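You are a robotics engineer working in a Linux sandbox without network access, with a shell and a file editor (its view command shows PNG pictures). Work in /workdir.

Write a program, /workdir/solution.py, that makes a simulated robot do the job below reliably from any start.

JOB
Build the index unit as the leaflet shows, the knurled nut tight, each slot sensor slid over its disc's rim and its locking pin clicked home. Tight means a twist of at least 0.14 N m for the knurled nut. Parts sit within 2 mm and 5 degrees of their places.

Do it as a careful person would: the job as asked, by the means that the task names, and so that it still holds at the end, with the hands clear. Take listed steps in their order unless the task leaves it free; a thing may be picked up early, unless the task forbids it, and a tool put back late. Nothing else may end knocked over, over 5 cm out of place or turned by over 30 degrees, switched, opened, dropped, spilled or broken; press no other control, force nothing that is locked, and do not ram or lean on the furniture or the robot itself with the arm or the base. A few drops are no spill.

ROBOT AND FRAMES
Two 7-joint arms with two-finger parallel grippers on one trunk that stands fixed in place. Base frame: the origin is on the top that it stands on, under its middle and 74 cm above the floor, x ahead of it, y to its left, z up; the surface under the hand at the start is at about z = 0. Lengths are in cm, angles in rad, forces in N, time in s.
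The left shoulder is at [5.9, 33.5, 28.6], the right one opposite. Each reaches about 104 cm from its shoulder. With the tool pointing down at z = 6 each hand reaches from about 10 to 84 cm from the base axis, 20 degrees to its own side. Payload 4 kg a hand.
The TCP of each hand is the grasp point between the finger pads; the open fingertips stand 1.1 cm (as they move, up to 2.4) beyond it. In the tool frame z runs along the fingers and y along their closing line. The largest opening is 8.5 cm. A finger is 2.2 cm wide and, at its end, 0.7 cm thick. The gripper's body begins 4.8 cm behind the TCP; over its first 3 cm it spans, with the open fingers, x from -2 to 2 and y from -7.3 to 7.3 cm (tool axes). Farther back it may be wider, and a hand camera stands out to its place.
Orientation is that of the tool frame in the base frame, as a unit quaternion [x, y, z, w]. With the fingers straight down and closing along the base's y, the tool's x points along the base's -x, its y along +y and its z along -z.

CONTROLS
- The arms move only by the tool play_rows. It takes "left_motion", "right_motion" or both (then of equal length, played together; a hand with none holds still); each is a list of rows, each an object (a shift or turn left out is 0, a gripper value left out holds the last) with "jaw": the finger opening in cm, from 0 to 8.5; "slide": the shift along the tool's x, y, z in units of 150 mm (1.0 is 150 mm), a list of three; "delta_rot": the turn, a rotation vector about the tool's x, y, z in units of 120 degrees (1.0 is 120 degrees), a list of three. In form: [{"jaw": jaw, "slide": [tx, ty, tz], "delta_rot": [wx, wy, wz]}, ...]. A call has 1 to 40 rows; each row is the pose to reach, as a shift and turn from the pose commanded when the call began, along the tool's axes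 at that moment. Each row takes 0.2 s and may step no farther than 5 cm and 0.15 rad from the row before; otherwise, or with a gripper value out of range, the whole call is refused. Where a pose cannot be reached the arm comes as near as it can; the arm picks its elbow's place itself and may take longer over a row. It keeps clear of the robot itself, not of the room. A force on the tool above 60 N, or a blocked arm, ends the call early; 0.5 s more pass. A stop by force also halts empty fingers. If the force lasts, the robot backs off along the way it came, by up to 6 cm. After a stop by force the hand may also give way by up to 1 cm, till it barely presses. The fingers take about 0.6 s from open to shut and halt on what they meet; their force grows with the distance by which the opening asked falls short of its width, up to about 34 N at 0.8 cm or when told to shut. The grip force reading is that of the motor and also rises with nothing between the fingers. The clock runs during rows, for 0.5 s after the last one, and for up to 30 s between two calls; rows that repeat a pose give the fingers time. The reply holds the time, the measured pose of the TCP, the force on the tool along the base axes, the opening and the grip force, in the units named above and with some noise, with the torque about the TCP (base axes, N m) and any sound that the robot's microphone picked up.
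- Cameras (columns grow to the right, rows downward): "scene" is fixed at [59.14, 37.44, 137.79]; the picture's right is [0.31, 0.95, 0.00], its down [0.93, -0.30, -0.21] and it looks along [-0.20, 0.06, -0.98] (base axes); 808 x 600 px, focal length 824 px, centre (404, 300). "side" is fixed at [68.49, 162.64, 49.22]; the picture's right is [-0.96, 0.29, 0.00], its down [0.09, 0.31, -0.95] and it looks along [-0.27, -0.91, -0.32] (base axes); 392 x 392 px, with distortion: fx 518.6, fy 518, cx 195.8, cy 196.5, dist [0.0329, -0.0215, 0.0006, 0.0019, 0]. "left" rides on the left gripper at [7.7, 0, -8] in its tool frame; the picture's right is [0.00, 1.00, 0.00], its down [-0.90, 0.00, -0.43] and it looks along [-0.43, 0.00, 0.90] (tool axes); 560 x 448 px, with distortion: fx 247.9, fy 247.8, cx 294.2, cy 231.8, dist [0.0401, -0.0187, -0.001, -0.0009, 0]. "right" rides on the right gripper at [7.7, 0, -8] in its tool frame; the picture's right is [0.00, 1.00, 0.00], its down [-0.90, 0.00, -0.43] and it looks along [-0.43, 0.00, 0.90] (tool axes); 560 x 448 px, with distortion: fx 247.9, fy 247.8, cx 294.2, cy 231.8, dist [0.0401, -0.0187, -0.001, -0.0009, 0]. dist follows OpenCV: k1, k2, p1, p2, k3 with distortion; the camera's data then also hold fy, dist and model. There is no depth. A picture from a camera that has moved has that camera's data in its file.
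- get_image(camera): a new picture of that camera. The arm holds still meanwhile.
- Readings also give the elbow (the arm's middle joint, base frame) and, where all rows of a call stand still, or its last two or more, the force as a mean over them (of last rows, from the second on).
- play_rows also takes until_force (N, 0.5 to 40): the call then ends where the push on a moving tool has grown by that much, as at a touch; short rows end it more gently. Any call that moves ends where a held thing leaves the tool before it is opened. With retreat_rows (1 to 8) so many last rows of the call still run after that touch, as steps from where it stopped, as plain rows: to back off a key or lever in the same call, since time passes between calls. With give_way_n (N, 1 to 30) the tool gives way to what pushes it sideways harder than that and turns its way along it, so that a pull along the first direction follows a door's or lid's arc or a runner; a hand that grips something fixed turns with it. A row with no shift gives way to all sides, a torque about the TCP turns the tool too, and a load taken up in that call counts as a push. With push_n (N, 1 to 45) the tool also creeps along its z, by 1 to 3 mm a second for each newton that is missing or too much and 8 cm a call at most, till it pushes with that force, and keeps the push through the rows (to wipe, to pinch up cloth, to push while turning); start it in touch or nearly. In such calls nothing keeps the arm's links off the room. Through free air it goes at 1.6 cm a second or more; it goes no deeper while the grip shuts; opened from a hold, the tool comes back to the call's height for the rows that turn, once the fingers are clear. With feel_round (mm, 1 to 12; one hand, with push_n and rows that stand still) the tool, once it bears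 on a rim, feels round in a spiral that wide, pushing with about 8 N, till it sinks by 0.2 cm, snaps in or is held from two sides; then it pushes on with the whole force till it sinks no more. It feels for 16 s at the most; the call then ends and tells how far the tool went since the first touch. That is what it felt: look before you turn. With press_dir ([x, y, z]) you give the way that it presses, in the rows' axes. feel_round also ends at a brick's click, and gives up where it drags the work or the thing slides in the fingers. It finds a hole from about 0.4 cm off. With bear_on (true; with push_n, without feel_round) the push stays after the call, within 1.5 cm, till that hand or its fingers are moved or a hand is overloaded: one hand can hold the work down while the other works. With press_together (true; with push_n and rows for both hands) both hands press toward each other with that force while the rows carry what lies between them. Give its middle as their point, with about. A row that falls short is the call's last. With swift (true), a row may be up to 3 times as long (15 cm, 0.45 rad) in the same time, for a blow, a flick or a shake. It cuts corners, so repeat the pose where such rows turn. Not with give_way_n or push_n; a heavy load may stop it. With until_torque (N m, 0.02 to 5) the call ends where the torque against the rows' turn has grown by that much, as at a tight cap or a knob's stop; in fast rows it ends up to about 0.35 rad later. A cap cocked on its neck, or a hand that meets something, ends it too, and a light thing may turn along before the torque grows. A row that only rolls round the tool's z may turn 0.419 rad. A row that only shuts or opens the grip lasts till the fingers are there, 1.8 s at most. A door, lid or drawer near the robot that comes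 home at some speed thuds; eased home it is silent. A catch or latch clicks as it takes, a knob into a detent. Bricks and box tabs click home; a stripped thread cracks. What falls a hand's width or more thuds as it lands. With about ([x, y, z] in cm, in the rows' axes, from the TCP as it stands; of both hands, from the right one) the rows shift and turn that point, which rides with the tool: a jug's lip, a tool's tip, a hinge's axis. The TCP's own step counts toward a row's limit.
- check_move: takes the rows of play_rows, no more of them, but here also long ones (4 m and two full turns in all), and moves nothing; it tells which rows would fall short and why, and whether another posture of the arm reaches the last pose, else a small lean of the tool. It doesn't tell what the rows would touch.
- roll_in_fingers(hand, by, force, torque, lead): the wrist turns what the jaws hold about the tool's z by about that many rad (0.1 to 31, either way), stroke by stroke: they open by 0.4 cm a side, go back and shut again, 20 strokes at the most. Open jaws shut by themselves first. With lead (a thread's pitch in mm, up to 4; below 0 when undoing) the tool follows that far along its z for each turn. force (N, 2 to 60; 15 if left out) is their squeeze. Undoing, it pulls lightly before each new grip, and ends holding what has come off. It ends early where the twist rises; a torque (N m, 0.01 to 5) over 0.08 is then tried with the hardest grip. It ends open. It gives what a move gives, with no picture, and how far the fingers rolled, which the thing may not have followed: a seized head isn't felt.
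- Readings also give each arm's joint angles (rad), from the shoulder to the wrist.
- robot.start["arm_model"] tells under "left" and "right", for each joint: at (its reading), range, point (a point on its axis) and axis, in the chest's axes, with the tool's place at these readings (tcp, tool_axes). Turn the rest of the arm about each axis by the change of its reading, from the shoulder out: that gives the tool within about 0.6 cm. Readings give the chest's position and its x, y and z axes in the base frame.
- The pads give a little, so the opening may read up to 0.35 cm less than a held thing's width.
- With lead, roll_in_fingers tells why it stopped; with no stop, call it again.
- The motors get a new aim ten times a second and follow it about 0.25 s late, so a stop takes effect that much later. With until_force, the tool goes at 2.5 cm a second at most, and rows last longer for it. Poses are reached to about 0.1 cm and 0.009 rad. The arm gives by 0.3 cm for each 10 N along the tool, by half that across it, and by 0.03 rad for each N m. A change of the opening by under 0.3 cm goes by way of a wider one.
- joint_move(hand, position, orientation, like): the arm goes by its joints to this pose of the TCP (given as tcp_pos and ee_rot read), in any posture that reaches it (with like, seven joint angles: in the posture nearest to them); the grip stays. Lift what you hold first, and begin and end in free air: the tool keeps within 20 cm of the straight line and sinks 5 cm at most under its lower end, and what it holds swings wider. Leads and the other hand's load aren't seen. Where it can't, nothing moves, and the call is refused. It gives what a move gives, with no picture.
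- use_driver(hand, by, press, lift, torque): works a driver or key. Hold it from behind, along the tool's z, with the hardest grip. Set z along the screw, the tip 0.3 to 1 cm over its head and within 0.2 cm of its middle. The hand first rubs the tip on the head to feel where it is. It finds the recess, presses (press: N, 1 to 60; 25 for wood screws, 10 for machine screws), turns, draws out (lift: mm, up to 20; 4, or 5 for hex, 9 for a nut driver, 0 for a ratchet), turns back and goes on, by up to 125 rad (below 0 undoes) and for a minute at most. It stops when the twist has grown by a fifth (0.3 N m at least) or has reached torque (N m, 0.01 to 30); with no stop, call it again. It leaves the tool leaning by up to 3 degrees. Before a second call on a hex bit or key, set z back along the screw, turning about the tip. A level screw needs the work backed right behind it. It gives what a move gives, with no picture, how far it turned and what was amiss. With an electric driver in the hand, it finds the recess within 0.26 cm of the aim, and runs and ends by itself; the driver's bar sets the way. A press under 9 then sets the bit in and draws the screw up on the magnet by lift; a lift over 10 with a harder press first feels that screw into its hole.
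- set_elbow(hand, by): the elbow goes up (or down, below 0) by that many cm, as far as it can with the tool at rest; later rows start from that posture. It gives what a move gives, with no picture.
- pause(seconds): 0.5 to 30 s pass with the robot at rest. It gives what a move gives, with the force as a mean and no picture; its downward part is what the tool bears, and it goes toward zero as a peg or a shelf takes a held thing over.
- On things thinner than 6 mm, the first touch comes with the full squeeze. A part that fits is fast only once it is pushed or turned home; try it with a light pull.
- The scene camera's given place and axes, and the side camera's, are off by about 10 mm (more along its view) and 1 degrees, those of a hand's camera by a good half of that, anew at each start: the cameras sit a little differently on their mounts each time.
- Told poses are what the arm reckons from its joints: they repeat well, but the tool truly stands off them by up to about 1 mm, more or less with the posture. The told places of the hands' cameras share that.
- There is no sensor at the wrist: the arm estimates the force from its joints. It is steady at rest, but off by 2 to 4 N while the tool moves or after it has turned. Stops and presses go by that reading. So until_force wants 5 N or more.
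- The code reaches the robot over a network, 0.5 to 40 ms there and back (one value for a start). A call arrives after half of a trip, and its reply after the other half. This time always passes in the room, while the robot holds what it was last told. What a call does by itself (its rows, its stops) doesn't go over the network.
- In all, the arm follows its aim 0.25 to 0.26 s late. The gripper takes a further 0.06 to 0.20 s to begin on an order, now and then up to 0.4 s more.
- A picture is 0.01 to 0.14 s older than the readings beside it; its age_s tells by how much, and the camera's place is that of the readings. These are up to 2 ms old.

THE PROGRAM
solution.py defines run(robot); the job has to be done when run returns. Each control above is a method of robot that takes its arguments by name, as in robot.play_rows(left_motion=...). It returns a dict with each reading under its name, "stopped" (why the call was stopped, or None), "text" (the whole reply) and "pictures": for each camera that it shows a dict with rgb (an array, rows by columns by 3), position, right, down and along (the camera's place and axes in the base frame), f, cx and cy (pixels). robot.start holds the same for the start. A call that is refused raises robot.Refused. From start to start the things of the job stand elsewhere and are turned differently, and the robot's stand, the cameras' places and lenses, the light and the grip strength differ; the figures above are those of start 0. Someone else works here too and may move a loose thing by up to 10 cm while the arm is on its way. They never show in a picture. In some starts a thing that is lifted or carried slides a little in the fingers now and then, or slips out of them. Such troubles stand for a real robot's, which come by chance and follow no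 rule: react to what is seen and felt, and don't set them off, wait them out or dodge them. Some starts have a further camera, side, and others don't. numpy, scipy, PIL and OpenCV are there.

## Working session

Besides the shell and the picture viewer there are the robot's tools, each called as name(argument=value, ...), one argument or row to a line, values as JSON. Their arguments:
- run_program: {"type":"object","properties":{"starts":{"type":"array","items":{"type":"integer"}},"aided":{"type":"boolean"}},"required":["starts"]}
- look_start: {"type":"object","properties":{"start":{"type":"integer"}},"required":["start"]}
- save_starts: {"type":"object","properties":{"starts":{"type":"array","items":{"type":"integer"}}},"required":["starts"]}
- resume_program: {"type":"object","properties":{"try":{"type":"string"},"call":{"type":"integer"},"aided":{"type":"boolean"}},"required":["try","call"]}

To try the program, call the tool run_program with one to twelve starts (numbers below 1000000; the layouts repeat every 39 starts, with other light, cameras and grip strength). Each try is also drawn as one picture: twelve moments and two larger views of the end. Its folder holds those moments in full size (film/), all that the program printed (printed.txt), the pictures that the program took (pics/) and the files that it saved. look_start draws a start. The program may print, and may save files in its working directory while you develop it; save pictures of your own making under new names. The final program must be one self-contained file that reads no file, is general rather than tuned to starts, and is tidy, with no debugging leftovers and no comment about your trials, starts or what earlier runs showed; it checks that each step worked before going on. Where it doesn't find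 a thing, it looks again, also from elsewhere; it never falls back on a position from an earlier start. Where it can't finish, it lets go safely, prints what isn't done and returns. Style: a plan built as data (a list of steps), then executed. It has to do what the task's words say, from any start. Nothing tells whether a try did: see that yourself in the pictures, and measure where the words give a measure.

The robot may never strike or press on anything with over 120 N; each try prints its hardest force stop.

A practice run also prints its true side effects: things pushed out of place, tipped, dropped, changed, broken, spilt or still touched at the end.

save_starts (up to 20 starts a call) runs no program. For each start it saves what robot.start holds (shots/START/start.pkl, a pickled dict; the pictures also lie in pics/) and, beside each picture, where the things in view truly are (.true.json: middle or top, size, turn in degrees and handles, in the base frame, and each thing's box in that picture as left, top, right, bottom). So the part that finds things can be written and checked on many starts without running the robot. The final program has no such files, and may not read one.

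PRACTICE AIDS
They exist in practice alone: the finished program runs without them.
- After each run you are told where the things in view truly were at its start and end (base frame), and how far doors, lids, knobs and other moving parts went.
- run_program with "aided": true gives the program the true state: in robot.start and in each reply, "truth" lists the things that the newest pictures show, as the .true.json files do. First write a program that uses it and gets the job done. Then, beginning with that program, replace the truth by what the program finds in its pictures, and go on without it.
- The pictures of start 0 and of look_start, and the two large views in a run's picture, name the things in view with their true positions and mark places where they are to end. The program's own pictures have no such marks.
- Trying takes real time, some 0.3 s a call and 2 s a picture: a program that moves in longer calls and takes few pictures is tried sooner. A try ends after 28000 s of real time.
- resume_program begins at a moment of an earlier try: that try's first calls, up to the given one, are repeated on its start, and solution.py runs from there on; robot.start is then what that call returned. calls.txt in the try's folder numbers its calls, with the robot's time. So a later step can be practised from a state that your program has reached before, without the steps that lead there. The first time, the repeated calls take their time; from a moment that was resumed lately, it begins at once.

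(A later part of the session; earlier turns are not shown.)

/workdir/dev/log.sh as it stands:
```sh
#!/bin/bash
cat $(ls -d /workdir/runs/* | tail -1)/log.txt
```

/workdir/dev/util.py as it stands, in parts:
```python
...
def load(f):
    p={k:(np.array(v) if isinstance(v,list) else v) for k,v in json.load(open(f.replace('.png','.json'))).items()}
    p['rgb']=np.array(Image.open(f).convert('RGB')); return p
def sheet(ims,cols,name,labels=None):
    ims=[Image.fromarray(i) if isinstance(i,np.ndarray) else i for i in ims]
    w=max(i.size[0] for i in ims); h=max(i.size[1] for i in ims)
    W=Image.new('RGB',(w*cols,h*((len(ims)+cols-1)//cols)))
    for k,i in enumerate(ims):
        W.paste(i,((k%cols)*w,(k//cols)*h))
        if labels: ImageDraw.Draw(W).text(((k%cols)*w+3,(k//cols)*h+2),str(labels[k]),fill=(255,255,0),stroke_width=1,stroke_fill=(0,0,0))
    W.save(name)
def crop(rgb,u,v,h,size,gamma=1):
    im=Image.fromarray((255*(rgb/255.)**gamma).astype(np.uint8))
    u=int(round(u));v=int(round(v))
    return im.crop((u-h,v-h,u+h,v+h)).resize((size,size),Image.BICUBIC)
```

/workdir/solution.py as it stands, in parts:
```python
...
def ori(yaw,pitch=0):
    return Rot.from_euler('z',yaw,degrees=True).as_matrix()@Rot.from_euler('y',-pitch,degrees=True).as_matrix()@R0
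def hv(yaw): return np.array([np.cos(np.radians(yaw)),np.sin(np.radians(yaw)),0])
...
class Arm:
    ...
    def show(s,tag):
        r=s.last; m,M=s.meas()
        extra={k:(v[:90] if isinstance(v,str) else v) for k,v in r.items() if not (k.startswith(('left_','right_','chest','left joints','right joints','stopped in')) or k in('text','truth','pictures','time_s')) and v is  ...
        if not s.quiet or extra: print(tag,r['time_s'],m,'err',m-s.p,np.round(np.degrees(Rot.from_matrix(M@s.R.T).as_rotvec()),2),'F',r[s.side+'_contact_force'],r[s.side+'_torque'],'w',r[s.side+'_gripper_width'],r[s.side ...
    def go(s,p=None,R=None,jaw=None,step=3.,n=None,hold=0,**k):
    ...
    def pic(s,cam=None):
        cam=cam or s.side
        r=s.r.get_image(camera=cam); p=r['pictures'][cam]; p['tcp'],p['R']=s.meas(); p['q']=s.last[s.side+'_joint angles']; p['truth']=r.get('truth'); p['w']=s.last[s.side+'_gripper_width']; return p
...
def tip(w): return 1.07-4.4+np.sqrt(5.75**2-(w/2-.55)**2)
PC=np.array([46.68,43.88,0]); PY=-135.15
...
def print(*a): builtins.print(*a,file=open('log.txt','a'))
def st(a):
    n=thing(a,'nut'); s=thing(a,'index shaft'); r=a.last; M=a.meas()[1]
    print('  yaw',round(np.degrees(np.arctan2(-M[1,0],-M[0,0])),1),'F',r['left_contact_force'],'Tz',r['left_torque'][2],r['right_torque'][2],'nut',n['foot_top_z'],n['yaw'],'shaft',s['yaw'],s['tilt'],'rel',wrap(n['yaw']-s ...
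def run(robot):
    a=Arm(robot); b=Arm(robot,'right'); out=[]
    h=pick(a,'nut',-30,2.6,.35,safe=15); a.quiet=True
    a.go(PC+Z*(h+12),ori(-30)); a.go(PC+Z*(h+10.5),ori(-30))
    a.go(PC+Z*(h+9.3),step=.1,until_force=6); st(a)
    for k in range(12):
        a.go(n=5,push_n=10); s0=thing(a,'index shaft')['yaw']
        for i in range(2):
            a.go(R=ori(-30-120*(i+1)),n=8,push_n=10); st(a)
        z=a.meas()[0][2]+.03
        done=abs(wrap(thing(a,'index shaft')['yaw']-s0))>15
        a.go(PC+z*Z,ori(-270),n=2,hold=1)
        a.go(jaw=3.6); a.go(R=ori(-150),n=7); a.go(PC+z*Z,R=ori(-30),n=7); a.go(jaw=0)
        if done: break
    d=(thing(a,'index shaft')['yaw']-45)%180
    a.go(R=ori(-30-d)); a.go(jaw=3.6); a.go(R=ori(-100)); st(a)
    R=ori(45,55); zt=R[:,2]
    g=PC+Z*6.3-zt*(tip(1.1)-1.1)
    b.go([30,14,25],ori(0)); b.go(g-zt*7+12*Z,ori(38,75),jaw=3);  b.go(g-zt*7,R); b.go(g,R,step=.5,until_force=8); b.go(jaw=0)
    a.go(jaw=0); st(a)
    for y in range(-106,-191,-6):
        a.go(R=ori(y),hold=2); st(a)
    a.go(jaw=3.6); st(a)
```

```bash
cd /workdir; dev/log.sh | cut -c1-105; tail -1 runs/017*/calls.txt
```

```text
go 56.4 [59.63 45.71  2.66] err [-0.064  0.01  -0.053] [ 0.07  0.27 -0.22] F [1.0, 0.8, 1.3] [-0.21, 0.22
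go 62.7 [46.65 43.86 12.58] err [-0.03  -0.02   0.559] [-0.11  0.02 -0.11] F [-1.6, -1.0, 1.3] [0.19, -0.
  yaw -30.1 F [-1.6, -1.0, 1.3] Tz -0.1 0.02 nut [9.9, 11.3] 1.0 shaft -134.0 0 rel 135.0 [108.0, 15.0, -
  yaw -149.4 F [-4.6, -1.7, 10.6] Tz 0.04 -0.03 nut [9.8, 11.3] -118.0 shaft -135.0 1 rel 17.0 [108.0, 15
  yaw 90.0 F [-2.6, -1.1, 10.3] Tz -0.09 -0.02 nut [9.8, 11.2] 122.0 shaft -136.0 0 rel -102.0 [108.0, 15
  yaw -150.2 F [-3.4, -2.7, 9.6] Tz 0.06 0.01 nut [9.8, 11.2] 1.0 shaft -137.0 1 rel 138.0 [108.0, 15.0, 
  yaw 90.3 F [-3.6, -2.3, 9.7] Tz -0.02 -0.01 nut [9.7, 11.1] -118.0 shaft -137.0 0 rel 19.0 [108.0, 15.0
  yaw -149.7 F [-4.2, -1.0, 8.3] Tz 0.03 -0.01 nut [9.7, 11.1] 121.0 shaft -138.0 0 rel -101.0 [108.0, 15
  yaw 89.9 F [-4.4, 0.1, 10.0] Tz 0.08 -0.07 nut [9.6, 11.1] 1.0 shaft -139.0 0 rel 140.0 [108.0, 15.0, -
  yaw -149.7 F [-4.6, -2.5, 7.8] Tz 0.03 -0.02 nut [9.6, 11.0] -118.0 shaft -139.0 0 rel 21.0 [108.0, 15.
  yaw 89.9 F [-3.7, -2.0, 8.6] Tz 0.0 -0.05 nut [9.6, 11.0] 122.0 shaft -140.0 1 rel -98.0 [108.0, 15.0, 
  yaw -149.8 F [-4.6, -1.8, 9.5] Tz 0.05 -0.06 nut [9.5, 11.0] 2.0 shaft -140.0 1 rel 142.0 [108.0, 15.0,
  yaw 90.3 F [-3.5, -1.8, 11.0] Tz 0.0 -0.08 nut [9.5, 10.9] -118.0 shaft -141.0 0 rel 23.0 [108.0, 15.0,
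  yaw -149.7 F [-4.3, -1.6, 7.7] Tz -0.13 -0.04 nut [9.4, 10.9] 122.0 shaft -142.0 1 rel -96.0 [108.0, 15
  yaw 90.0 F [-4.3, -1.1, 9.2] Tz -0.12 -0.04 nut [9.4, 10.8] 2.0 shaft -143.0 0 rel 145.0 [108.0, 15.0, 
  yaw -149.9 F [-3.0, -2.0, 10.1] Tz -0.09 0.02 nut [9.3, 10.8] -118.0 shaft -144.0 1 rel 26.0 [108.0, 15
  yaw 89.7 F [-4.6, -1.0, 10.4] Tz 0.1 0.03 nut [9.3, 10.7] 122.0 shaft -144.0 1 rel -94.0 [108.0, 15.0, 
  yaw -149.9 F [-4.7, -1.5, 10.1] Tz -0.05 0.04 nut [9.3, 10.7] 2.0 shaft -145.0 1 rel 147.0 [108.0, 15.0
  yaw 90.2 F [-3.6, -0.5, 9.7] Tz 0.07 0.04 nut [9.2, 10.6] -118.0 shaft -146.0 0 rel 28.0 [108.0, 15.0, 
  yaw -150.1 F [-4.7, -2.6, 9.6] Tz 0.16 0.03 nut [9.2, 10.6] 122.0 shaft -147.0 0 rel -91.0 [108.0, 15.0
  yaw 90.0 F [-3.1, -1.9, 8.7] Tz 0.08 0.02 nut [9.1, 10.6] 2.0 shaft -156.0 0 rel 158.0 [108.0, 15.0, -1
  yaw -149.9 F [-4.0, -2.7, 10.1] Tz -0.17 0.05 nut [9.2, 10.6] -117.0 shaft 86.0 0 rel 157.0 [108.0, 15.
  yaw 90.0 F [-2.2, -1.3, 10.1] Tz -0.09 0.05 nut [9.2, 10.6] 123.0 shaft -33.0 0 rel 156.0 [108.0, 15.0,
  yaw -100.1 F [-2.2, -0.4, -0.9] Tz -0.03 0.05 nut [9.2, 10.6] 22.0 shaft -135.0 0 rel 157.0 [108.0, 15.
go 239.8 [32.27 11.5  25.17] err [ 2.27 -2.5   0.17] [0. 0. 0.] F [0.3, -0.7, 0.1] [0.07, -0.13, -0.03] w
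go 243.7 [41.75 38.88 23.02] err [-0.111 -0.181 -0.052] [-0.04 -0.16 -0.13] F [-3.8, -3.6, 2.6] [-0.47, 0
go 245.4 [41.85 39.01 11.11] err [-0.011 -0.051  0.038] [-0.13 -0.07 -0.15] F [1.6, -1.5, 2.8] [-0.22, 0.
go 249.6 [45.8  43.25  7.08] err [-0.115  0.135  0.023] [0.08 0.07 0.15] F [-2.3, 2.2, -2.1] [-0.03, -0.4
go 250.6 [45.92 43.06  7.01] err [ 0.043 -0.1   -0.055] [-0.15 -0.26 -0.09] F [-1.2, -0.2, -1.9] [-0.21, 
  yaw -100.2 F [-3.0, 0.3, 2.0] Tz -0.08 -0.37 nut [9.2, 10.6] 21.0 shaft -136.0 0 rel 157.0 [108.0, 15.0
  yaw -105.9 F [-1.6, 0.0, -0.9] Tz 0.02 -0.45 nut [9.2, 10.6] 15.0 shaft -137.0 0 rel 152.0 [108.0, 15.0
  yaw -111.8 F [-2.1, -1.3, -0.9] Tz 0.08 -0.39 nut [9.2, 10.6] 9.0 shaft -138.0 0 rel 147.0 [108.0, 15.0
  yaw -117.5 F [-2.2, -0.7, -1.3] Tz 0.15 -0.4 nut [9.2, 10.6] 5.0 shaft -139.0 0 rel 144.0 [108.0, 15.0,
  yaw -123.7 F [-2.5, 0.0, -1.2] Tz 0.32 -0.49 nut [9.2, 10.6] 1.0 shaft -139.0 0 rel 140.0 [108.0, 15.0,
  yaw -129.7 F [-2.2, -0.6, -0.9] Tz 0.28 -0.52 nut [9.2, 10.6] -5.0 shaft -139.0 0 rel 134.0 [108.0, 15.
  yaw -135.7 F [-1.7, -1.5, -1.1] Tz 0.19 -0.58 nut [9.2, 10.6] -9.0 shaft -143.0 0 rel 134.0 [108.0, 15.
  yaw -141.6 F [-2.0, -1.2, -1.3] Tz 0.29 -0.64 nut [9.2, 10.6] -14.0 shaft -149.0 0 rel 135.0 [108.0, 15
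  yaw -147.8 F [-2.4, -0.9, -0.1] Tz 0.22 -0.54 nut [9.2, 10.6] -21.0 shaft -155.0 0 rel 134.0 [108.0, 15
  yaw -153.9 F [-1.9, -2.0, -0.2] Tz 0.09 -0.64 nut [9.2, 10.6] -27.0 shaft -162.0 0 rel 135.0 [108.0, 15
  yaw -160.0 F [-3.0, -4.4, -0.5] Tz 0.18 -0.64 nut [9.2, 10.6] -33.0 shaft -168.0 0 rel 135.0 [108.0, 15
  yaw -166.1 F [-3.8, -3.9, -0.2] Tz 0.14 -0.44 nut [9.2, 10.6] -39.0 shaft -174.0 0 rel 135.0 [108.0, 15
  yaw -171.7 F [-3.2, -2.1, -2.1] Tz 0.16 -0.34 nut [9.2, 10.6] -44.0 shaft -179.0 0 rel 135.0 [108.0, 15
  yaw -178.1 F [-3.0, -2.2, -1.2] Tz 0.04 -0.39 nut [9.2, 10.6] -51.0 shaft 174.0 0 rel 135.0 [108.0, 15.
  yaw 176.0 F [-2.7, -1.9, -1.0] Tz 0.03 -0.41 nut [9.1, 10.6] -57.0 shaft 168.0 0 rel 135.0 [108.0, 15.0
  yaw 170.0 F [-3.1, -3.4, -0.9] Tz 0.07 -0.48 nut [9.2, 10.6] -63.0 shaft 163.0 0 rel 134.0 [108.0, 15.0
  yaw 169.7 F [-1.7, -1.1, -0.5] Tz -0.24 -0.37 nut [9.2, 10.6] -63.0 shaft 163.0 0 rel 134.0 [108.0, 15.
144 269.3 s play_rows
```

```bash
cd /workdir
python - <<'E'
s=open('solution.py').read()
s=s[:s.index('def run(')]+'''def jm(a,p,R,like):
    a.last=a.r.joint_move(hand=a.side,position=list(p),orientation=list(Rot.from_matrix(R).as_quat()),like=like); a.p,a.R=np.array(p),R; a.n=50; a.quiet=False; a.show('jm'); print(a.last[a.side+'_joint angles'])
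def run(robot):
    a=Arm(robot); b=Arm(robot,'right'); out=[]; a.quiet=True
    a.go(PC+Z*17)
    def nut(y,up=0):
        R=ori(y,25); return PC+Z*(9.95+up)-R[:,2]*(tip(2.6)-.75),R
    jm(a,*nut(-115,5),[-.3,.5,0,1.7,0,.9,-.5]); a.go(*nut(-115,3)); a.go(*nut(-115,0),step=.5,until_force=8)
    R=ori(-135,-66); zt=R[:,2]
    g=PC+Z*3.68-.15*hv(45)-zt*tip(4)
    b.go([32,8,25],ori(-135)); 
    b.go(g-hv(45)*7+Z*8,R,jaw=5.2); print(b.last['right_joint angles'])
    b.go(g-hv(45)*4,R); out.append(b.pic()); b.go(g,R,step=.5,until_force=8); b.go(jaw=0); out.append(b.pic('side'));  out.append(a.pic())
    pickle.dump(out,open('views.pkl','wb'))
    a.go(jaw=0); st(a); a.quiet=True
    for y in range(-119,-164,-4):
        a.go(*nut(y),hold=2); st(a)
    a.go(jaw=3.6); st(a)
'''
open('solution.py','w').write(s)
E
```

```text
(no output)
```

resume_program(
  try="012_start0",
  call=165,
  aided=true,
)

```text
start 0: the program ran to its end; ended at 347 s after 26 calls; force stops 0; side effects: ix pulley is still touched; picture: runs/018_start0/film.png
truly, at the start (base frame, cm): ball bearing middle [58.9, 52.6, 0.8], turned 120.0 degrees; index shaft middle [37.6, 58.5, 4.1], turned -75.0 degrees; timing pulley middle [40.8, 66.9, 0.9], turned 108.0 degrees; slotted disc middle [56.8, 64.7, 0.6], turned 15.0 degrees; spacer ring middle [47.1, 57.2, 0.5], turned 105.0 degrees; home disc middle [47.2, 73.6, 0.6], turned -168.0 degrees; short slot sensor middle [26.8, 16.8, 2.8], turned 19.0 degrees; tall slot sensor middle [32.1, 49.2, 3.9], turned 43.0 degrees; knurled nut middle [59.7, 45.7, 0.7], turned 0.0 degrees; locking pin middle [29.3, 35.4, 1.8], turned -120.0 degrees; locking pin middle [21.0, 35.8, 1.8], turned -61.0 degrees; index unit leaflet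 middle [57.9, 22.0, 13.3], turned -136.0 degrees; shaft board middle [35.7, 25.8, 1.1], turned -135.0 degrees
truly, at the end (base frame, cm): ball bearing middle [46.7, 43.9, 2.5], turned 116.0 degrees; timing pulley middle [46.7, 43.9, 5.0], turned 126.0 degrees; slotted disc middle [46.6, 43.8, 6.5], turned 103.0 degrees; home disc middle [46.6, 43.9, 8.6], turned 102.0 degrees; short slot sensor middle [26.8, 16.8, 2.8], turned 19.0 degrees; tall slot sensor middle [32.1, 49.2, 3.9], turned 43.0 degrees; knurled nut middle [46.6, 43.8, 9.9], turned -124.0 degrees; locking pin middle [29.3, 35.4, 1.8], turned -120.0 degrees; locking pin middle [21.0, 35.8, 1.8], turned -61.0 degrees; shaft board middle [35.7, 25.8, 1.1], turned -135.0 degrees; index unit leaflet middle [57.9, 22.0, 13.3], turned -136.0 degrees
```

```bash
cd /workdir; dev/log.sh | cut -c1-250; python - <<'E'
import sys; sys.path.insert(0,'dev')
from util import *
o=pickle.load(open(sorted(glob.glob('runs/*'))[-1]+'/views.pkl','rb'))
sheet([o[0]['rgb'],crop(o[1]['rgb'],150,180,70,448,.7),o[2]['rgb']],3,'pics/a.png')
E
tail -1 runs/018*/calls.txt
```

```text
jm 315.9 [46.97 44.54 16.39] err [ 0.001  0.039 -0.029] [0.03 0.12 0.3 ] F [-3.4, 0.4, -1.5] [-0.11, -0.58, -0.16] w 3.64 0.1 
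[-0.705, 0.703, -0.403, 1.485, -0.049, 1.311, -0.768]
go 316.6 [46.95 44.54 14.38] err [-0.019  0.039 -0.039] [-0.14  0.14  0.22] F [-2.5, -1.1, -1.7] [-0.01, -0.32, 0.03] w 3.64 0.1 
go 318.3 [46.94 44.53 11.38] err [-0.029  0.029 -0.039] [-0.14  0.14  0.22] F [0.0, 0.5, -0.1] [0.01, -0.04, 0.0] w 3.64 0.2 
go 322.2 [32.02  8.02 24.96] err [ 0.02  0.02 -0.04] [ 0.11  0.04 -0.08] F [4.2, -2.0, 1.1] [0.02, 0.76, -0.08] w 8.52 0.1 
go 325.7 [40.26 37.32 12.55] err [ 0.079 -0.061 -0.039] [-0.01 -0.18 -0.22] F [3.9, -1.9, -1.6] [-0.12, -0.17, 0.49] w 5.2 0.1 
[1.669, 1.084, 0.646, 1.592, -0.504, -0.398, -0.271]
go 327.6 [42.28 39.49  4.63] err [-0.022 -0.012  0.041] [-0.01 -0.18 -0.22] F [5.8, -3.0, -2.2] [0.08, 0.02, 0.65] w 5.24 0.1 
go 329.9 [45.17 42.25  4.59] err [ 0.039 -0.081  0.001] [-0.05 -0.09 -0.19] F [-0.7, 1.0, 1.9] [-0.34, 0.19, -0.07] w 5.24 0.0 
go 331.4 [45.15 42.35  4.68] err [-0.     0.06   0.091] [-0.01 -0.32 -0.16] F [-0.6, 0.2, 4.7] [-0.25, 0.09, 0.06] w 3.96 33.2 
go 332.6 [46.98 44.51 11.44] err [0.011 0.009 0.022] [ 0.09  0.1  -0.13] F [-0.1, 0.7, 0.5] [0.11, 0.06, -0.11] w 2.57 33.6 
  yaw -115.1 F [-0.1, 0.7, 0.5] Tz -0.11 0.05 nut [9.2, 10.6] -77.0 shaft nan None rel nan [126.0, 127.0, 127.0]
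  yaw -119.0 F [0.4, 0.0, 0.8] Tz -0.08 -0.1 nut [9.2, 10.6] -81.0 shaft nan None rel nan [126.0, 127.0, 127.0]
  yaw -122.8 F [0.4, 0.4, 0.4] Tz -0.03 -0.12 nut [9.2, 10.6] -85.0 shaft nan None rel nan [126.0, 126.0, 127.0]
  yaw -126.8 F [-1.9, -0.1, -0.4] Tz -0.01 0.0 nut [9.2, 10.6] -89.0 shaft nan None rel nan [126.0, 125.0, 124.0]
  yaw -130.7 F [-0.5, -0.1, 1.3] Tz -0.05 -0.01 nut [9.2, 10.6] -93.0 shaft nan None rel nan [126.0, 123.0, 122.0]
  yaw -134.8 F [-0.5, 0.3, -0.1] Tz -0.04 -0.18 nut [9.2, 10.6] -97.0 shaft nan None rel nan [126.0, 121.0, 120.0]
  yaw -138.6 F [-0.3, -0.4, 0.8] Tz 0.06 -0.18 nut [9.2, 10.6] -101.0 shaft nan None rel nan [126.0, 119.0, 118.0]
  yaw -142.8 F [-0.2, 0.1, -0.6] Tz -0.02 -0.27 nut [9.2, 10.6] -105.0 shaft nan None rel nan [126.0, 117.0, 116.0]
  yaw -146.9 F [-1.5, 0.6, 0.6] Tz -0.1 -0.11 nut [9.2, 10.6] -109.0 shaft nan None rel nan [126.0, 115.0, 114.0]
  yaw -151.0 F [0.0, 0.5, -0.2] Tz -0.01 -0.05 nut [9.2, 10.6] -113.0 shaft nan None rel nan [126.0, 112.0, 111.0]
  yaw -154.6 F [-1.2, 0.4, 0.6] Tz -0.09 -0.16 nut [9.2, 10.6] -117.0 shaft nan None rel nan [126.0, 108.0, 107.0]
  yaw -158.9 F [-1.7, -1.7, -0.2] Tz 0.11 -0.11 nut [9.2, 10.6] -121.0 shaft nan None rel nan [126.0, 106.0, 105.0]
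  yaw -162.7 F [-1.2, -0.4, -1.2] Tz 0.06 -0.02 nut [9.2, 10.6] -125.0 shaft nan None rel nan [126.0, 103.0, 102.0]
  yaw -163.3 F [-0.7, 0.8, -1.2] Tz -0.03 0.01 nut [9.2, 10.6] -124.0 shaft nan None rel nan [126.0, 103.0, 102.0]
191 347.0 s play_rows
```

View /workdir/pics/a.png

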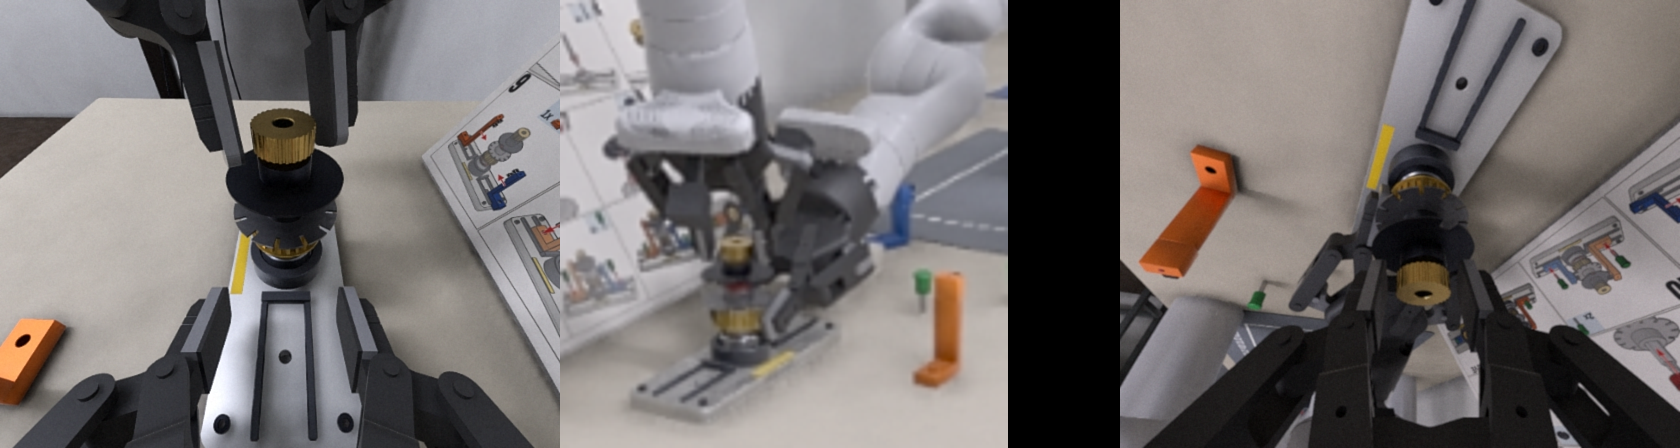

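```bash
cd /workdir && ls && cat dev/base0.py && cat dev/util.py && cat dev/log.sh && ls runs dev
```

```text
dev
pics
runs
shots
solution.py
start0
tab.py
tab2.py
import numpy as np, pickle, json
from scipy.spatial.transform import Rotation as Rot
np.set_printoptions(suppress=True,precision=3,linewidth=200)
R0=np.diag([-1.,1,-1])
CAM=np.array([7.7,0,-8.])
ALONG=np.array([-0.43,0,0.9028])
def ori(yaw,pitch=0):
    return Rot.from_euler('z',yaw,degrees=True).as_matrix()@Rot.from_euler('y',-pitch,degrees=True).as_matrix()@R0
def hv(yaw): return np.array([np.cos(np.radians(yaw)),np.sin(np.radians(yaw)),0])
Z=np.array([0,0,1.])
class Arm:
    def __init__(s,robot,side='left'):
        s.r=robot; s.side=side; s.last=robot.start
        if side+'_tcp_pos' not in s.last: s.last=robot.pause(seconds=.5)
        s.sync(); s.quiet=False
    def meas(s):
        return np.array(s.last[s.side+'_tcp_pos'],float),Rot.from_quat(s.last[s.side+'_ee_rot']).as_matrix()
    def sync(s):
        s.p,s.R=s.meas(); s.n=1
    def fsync(s):
        s.sync(); F=np.array(s.last[s.side+'_contact_force'])
        if np.linalg.norm(F)>4: s.p=s.p-F*[.015,.015,.032]
    def rows(s,p,R,jaw=None,step=3.,astep=.14,n=None):
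        d=s.R.T@(np.array(p)-s.p); w=Rot.from_matrix(s.R.T@R).as_rotvec()
        n=n or int(max(1,np.ceil(np.linalg.norm(d)/step),np.ceil(np.linalg.norm(w)/astep)))
        out=[]
        for i in range(1,n+1):
            r={'slide':list(d*i/n/15),'delta_rot':list(w*i/n/np.radians(120))}
            if jaw is not None: r['jaw']=jaw
            out.append(r)
        return out
    def play(s,rows,**k):
        s.last=s.r.play_rows(**{s.side+'_motion':rows},**k); return s.last
    def show(s,tag):
        r=s.last; m,M=s.meas()
        extra={k:(v[:90] if isinstance(v,str) else v) for k,v in r.items() if not (k.startswith(('left_','right_','chest','left joints','right joints','stopped in')) or k in('text','truth','pictures','time_s')) and v is not None}
        if not s.quiet or extra: print(tag,r['time_s'],m,'err',m-s.p,np.round(np.degrees(Rot.from_matrix(M@s.R.T).as_rotvec()),2),'F',r[s.side+'_contact_force'],r[s.side+'_torque'],'w',r[s.side+'_gripper_width'],r[s.side+'_gripper_force'],extra or '')
    def go(s,p=None,R=None,jaw=None,step=3.,n=None,hold=0,**k):
        R=s.R if R is None else R; p=s.p if p is None else np.array(p,float)
        rows=s.rows(p,R,jaw,step,n=n)
        r=s.play(rows+rows[-1:]*hold,**k); s.p,s.R=p,R
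        s.show('go')
        if r['stopped'] or 'push_n' in k: s.fsync()
        elif np.linalg.norm(r[s.side+'_contact_force'])<4.5:
            m,M=s.meas(); s.n+=1; g=1/s.n
            if np.linalg.norm(m-s.p)>.2: g=1; s.n=1
            s.p=s.p+g*(m-s.p); s.R=Rot.from_rotvec(g*Rot.from_matrix(M@s.R.T).as_rotvec()).as_matrix()@s.R
        return r
    def view(s,target,dist,yaw,pitch):
        R=ori(yaw,pitch); c=np.array(target)-dist*R@ALONG
        return c-R@CAM,R
    def pic(s,cam=None):
        cam=cam or s.side
        r=s.r.get_image(camera=cam); p=r['pictures'][cam]; p['tcp'],p['R']=s.meas(); p['q']=s.last[s.side+'_joint angles']; p['truth']=r.get('truth'); p['w']=s.last[s.side+'_gripper_width']; return p
    def true(s,name):
        for t in s.last['truth']:
            if name in t['name']: print('   TRUE',t['name'],t['centre'],t['yaw'],t['tilt'],t['foot_top_z'])
def tip(w): return 1.07-4.4+np.sqrt(5.75**2-(w/2-.55)**2)
PC=np.array([46.68,43.88,0]); PY=-135.15
def thing(a,name,k=0): return ([t for t in a.last['truth'] if name in t['name']]+[dict(centre=None,yaw=np.nan,tilt=None,foot_top_z=None)]*2)[k]
def wrap(x,c=0): return (x-c+180)%360-180+c
def pick(a,name,yaw,w,tipz,safe=13,jaw=0,k=0,off=0):
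    a.quiet=True
    a.go([*a.p[:2],max(a.p[2],safe)])
    for z in (safe,safe-1):
        xy=np.array(thing(a,name,k)['centre'])+off
        a.go([*xy[:2],z],ori(yaw),jaw=w+1.6)
    a.go([*xy[:2],tipz+tip(w)],ori(yaw),step=2)
    a.quiet=False
    a.go(jaw=jaw); a.quiet=True
    a.go([*xy[:2],tipz+tip(w)+13]); a.quiet=False
    return tipz+tip(w)
import builtins
def print(*a): builtins.print(*a,file=open('log.txt','a'))
import numpy as np, cv2, pickle, json, glob
from PIL import Image, ImageDraw
def proj(p,X):
    X=np.atleast_2d(np.array(X,float))-p['position']
    z=X@p['along']; x=X@p['right']/z; y=X@p['down']/z
    k1,k2,p1,p2,k3=p.get('dist',[0]*5); r2=x*x+y*y; g=1+k1*r2+k2*r2*r2+k3*r2**3
    xd=x*g+2*p1*x*y+p2*(r2+2*x*x); yd=y*g+p1*(r2+2*y*y)+2*p2*x*y
    return np.stack([p['f']*xd+p['cx'],p.get('fy',p['f'])*yd+p['cy']],1)
def load(f):
    p={k:(np.array(v) if isinstance(v,list) else v) for k,v in json.load(open(f.replace('.png','.json'))).items()}
    p['rgb']=np.array(Image.open(f).convert('RGB')); return p
def sheet(ims,cols,name,labels=None):
    ims=[Image.fromarray(i) if isinstance(i,np.ndarray) else i for i in ims]
    w=max(i.size[0] for i in ims); h=max(i.size[1] for i in ims)
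    W=Image.new('RGB',(w*cols,h*((len(ims)+cols-1)//cols)))
    for k,i in enumerate(ims):
        W.paste(i,((k%cols)*w,(k//cols)*h))
        if labels: ImageDraw.Draw(W).text(((k%cols)*w+3,(k//cols)*h+2),str(labels[k]),fill=(255,255,0),stroke_width=1,stroke_fill=(0,0,0))
    W.save(name)
def crop(rgb,u,v,h,size,gamma=1):
    im=Image.fromarray((255*(rgb/255.)**gamma).astype(np.uint8))
    u=int(round(u));v=int(round(v))
    return im.crop((u-h,v-h,u+h,v+h)).resize((size,size),Image.BICUBIC)
#!/bin/bash
cat $(ls -d /workdir/runs/* | tail -1)/log.txt
dev:
ba0.py
ba1.py
base0.py
cal0.npy
log.sh
util.py

runs:
003_start4
004_start0
005_start0
006_start0
007_start0
008_start0
009_start0
010_start0
011_start0
012_start0
013_start0
014_start0
015_start0
016_start0
017_start0
018_start0
```

```bash
cd /workdir && cat solution.py | sed -n '/^def run/,$p'; cat dev/ba1.py
```

```text
def run(robot):
    a=Arm(robot); b=Arm(robot,'right'); out=[]; a.quiet=True
    a.go(PC+Z*17)
    def nut(y,up=0):
        R=ori(y,25); return PC+Z*(9.95+up)-R[:,2]*(tip(2.6)-.75),R
    jm(a,*nut(-115,5),[-.3,.5,0,1.7,0,.9,-.5]); a.go(*nut(-115,3)); a.go(*nut(-115,0),step=.5,until_force=8)
    R=ori(-135,-66); zt=R[:,2]
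    g=PC+Z*3.68-.15*hv(45)-zt*tip(4)
    b.go([32,8,25],ori(-135)); 
    b.go(g-hv(45)*7+Z*8,R,jaw=5.2); print(b.last['right_joint angles'])
    b.go(g-hv(45)*4,R); out.append(b.pic()); b.go(g,R,step=.5,until_force=8); b.go(jaw=0); out.append(b.pic('side'));  out.append(a.pic())
    pickle.dump(out,open('views.pkl','wb'))
    a.go(jaw=0); st(a); a.quiet=True
    for y in range(-119,-164,-4):
        a.go(*nut(y),hold=2); st(a)
    a.go(jaw=3.6); st(a)
import warnings; warnings.simplefilter('ignore')
src=open('dev/ba0.py').read().split('B=[blobs')[0].replace('print(','(')
exec(src)
o2=o[:13]+[o[20]]
B=[blobs(p) for p in o2]
P=np.array([[6.1,0,1.2],[-6.1,0,1.2],[8.8,2.7,1.4],[8.8,-2.7,1.4],[-8.8,2.7,1.4],[-8.8,-2.7,1.4]])
P0=P@Rot.from_euler('z',-135.2,degrees=True).as_matrix().T+[46.68,43.88,0]
x=np.r_[np.zeros(6),P0.ravel()]
for gate in (16,6,3):
    obs=[]
    for i,(p,b) in enumerate(zip(o2,B)):
        uv=proj(cam(p,x,0,i),x[6:].reshape(-1,3))
        for j,u in enumerate(uv):
            d=np.linalg.norm(b-u,axis=1)
            if np.nanmin(d)<gate: obs.append((i,j,b[np.nanargmin(d)]))
    f=lambda x:np.concatenate([proj(cam(o2[i],x,0,i),x[6+3*j:9+3*j])[0]-u for i,j,u in obs])
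    x=least_squares(f,x,loss='soft_l1').x
print(len(obs),np.sqrt(np.mean(f(x)**2)),x[:3],np.degrees(x[3:6])); print(x[6:].reshape(-1,3)); np.save('dev/cal0.npy',x)
def rect(p,o,ex,ey,w,h,s=80,gam=.75):
    a,b=np.meshgrid(np.arange(-w/2,w/2,1/s),np.arange(h[1],h[0],-1/s))
    uv=proj(p,o+a.reshape(-1,1)*ex+b.reshape(-1,1)*ey).reshape(*a.shape,2).astype(np.float32)
    im=cv2.remap((255*(p['rgb']/255)**gam).astype(np.uint8),uv[...,0],uv[...,1],cv2.INTER_CUBIC)
    for u in np.arange(-int(w/2),w/2,.5):
        for v in np.arange(np.ceil(h[0]),h[1],.5):
            cv2.circle(im,(int((u+w/2)*s),int((h[1]-v)*s)),2 if u%1==0 and v%1==0 else 1,(0,255,255) if u==0 or v==0 else (255,255,0),-1)
    return im
if __name__=='__main__':
    a=rect(cam(o[-2],x,0,0),np.array([37.6,58.5,0]),hv(-100),Z,4,(-1,9),90)
    b=rect(cam(o[-1],x,0,0),np.array([32.1,49.2,0])-hv(-47)*1.0,hv(-137),Z,7,(-1,9),90)
    c=rect(cam(o[-1],x,0,0),np.array([32.1,49.2,0])-hv(-47)*0.45,hv(-137),Z,7,(-1,9),90)
    d=rect(cam(o[10],x,0,0),x[6:12].reshape(2,3).mean(0)+[0,0,.3],hv(-135.2),hv(-45.2),20,(-4,4),81)
    Image.fromarray(np.vstack([np.hstack([a,b,c]),d])).save('pics/a.png')
```

View /workdir/start0/pics/000_scene.png

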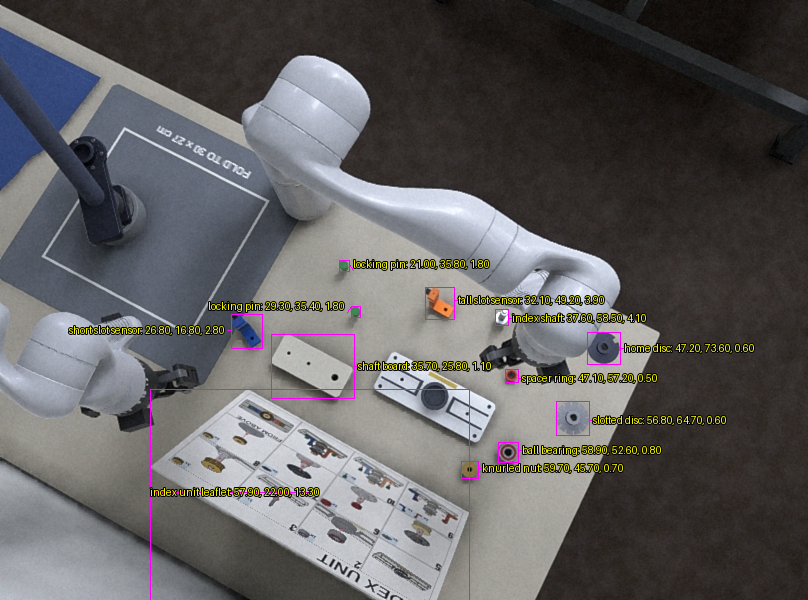

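```bash
cd /workdir && ls pics runs/018_start0 runs/018_start0/* | head -100; cat shots/0/pics/*scene*.true.json | head -120
```

```text
runs/018_start0/calls.txt
runs/018_start0/film.png
runs/018_start0/log.txt
runs/018_start0/printed.txt
runs/018_start0/solution.py
runs/018_start0/views.pkl

pics:
a.png
b.png
c.png
l0.png
l1.png
l2.png
scenes0.png
scenes1.png
scenes2.png
scenes3.png

runs/018_start0:
calls.txt
film
film.png
log.txt
pics
printed.txt
solution.py
views.pkl

runs/018_start0/film:
00_307s.png
01_307s.png
02_326s.png
03_326s.png
04_326s.png
05_326s.png
06_344s.png
07_344s.png
08_344s.png
09_344s.png
10_347s.png
11_347s.png

runs/018_start0/pics:
215_right.json
215_right.png
218_side.json
218_side.png
219_left.json
219_left.png
{"time_s": 0.0, "things": [{"name": "ball bearing", "centre": [58.9, 52.6, 0.8], "size": [3.2, 3.2, 1.6], "yaw": 120.0, "tilt": 0, "foot_top_z": [0.0, 1.6], "box": [498, 442, 518, 462]}, {"name": "index shaft", "centre": [37.6, 58.5, 4.1], "size": [2.2, 2.2, 8.2], "yaw": -75.0, "tilt": 0, "foot_top_z": [0.0, 8.2], "box": [495, 309, 508, 325]}, {"name": "timing pulley", "centre": [40.8, 66.9, 0.9], "size": [4.0, 4.0, 1.8], "yaw": 108.0, "tilt": 0, "foot_top_z": [0.0, 1.8]}, {"name": "slotted disc", "centre": [56.8, 64.7, 0.6], "size": [5.5, 5.5, 1.1], "yaw": 15.0, "tilt": 0, "foot_top_z": [0.0, 1.1], "box": [556, 401, 589, 435]}, {"name": "spacer ring", "centre": [47.1, 57.2, 0.5], "size": [2.0, 2.0, 1.0], "yaw": 105.0, "tilt": 0, "foot_top_z": [0.0, 1.0], "box": [505, 369, 518, 382]}, {"name": "home disc", "centre": [47.2, 73.6, 0.6], "size": [5.5, 5.5, 1.1], "yaw": -168.0, "tilt": 0, "foot_top_z": [0.0, 1.1], "box": [587, 332, 620, 364]}, {"name": "short slot sensor", "centre": [26.8, 16.8, 2.8], "size": [5.2, 2.0, 5.7], "yaw": 19.0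, "tilt": 0, "foot_top_z": [0.0, 5.7], "box": [231, 314, 262, 348]}, {"name": "tall slot sensor", "centre": [32.1, 49.2, 3.9], "size": [5.2, 2.0, 7.8], "yaw": 43.0, "tilt": 0, "foot_top_z": [0.0, 7.8], "box": [425, 287, 454, 319]}, {"name": "knurled nut", "centre": [59.7, 45.7, 0.7], "size": [2.6, 2.6, 1.4], "yaw": 0.0, "tilt": 0, "foot_top_z": [0.0, 1.4], "box": [461, 461, 478, 478]}, {"name": "locking pin", "centre": [29.3, 35.4, 1.8], "size": [1.5, 1.5, 3.6], "yaw": -120.0, "tilt": 0, "foot_top_z": [0.0, 3.6], "box": [351, 306, 360, 317]}, {"name": "locking pin", "centre": [21.0, 35.8, 1.8], "size": [1.5, 1.5, 3.6], "yaw": -61.0, "tilt": 0, "foot_top_z": [0.0, 3.6], "box": [339, 260, 349, 271]}, {"name": "index unit leaflet", "centre": [57.9, 22.0, 13.3], "size": [42.0, 19.3, 26.5], "yaw": -136.0, "tilt": 0, "foot_top_z": [0.0, 26.5], "box": [150, 389, 469, 600]}, {"name": "shaft board", "centre": [35.7, 25.8, 1.1], "size": [13.0, 5.6, 2.2], "yaw": -135.0, "tilt": 0, "foot_top_z": [0.0, 2.2], "box": [271, 334, 354, 398]}]}
```

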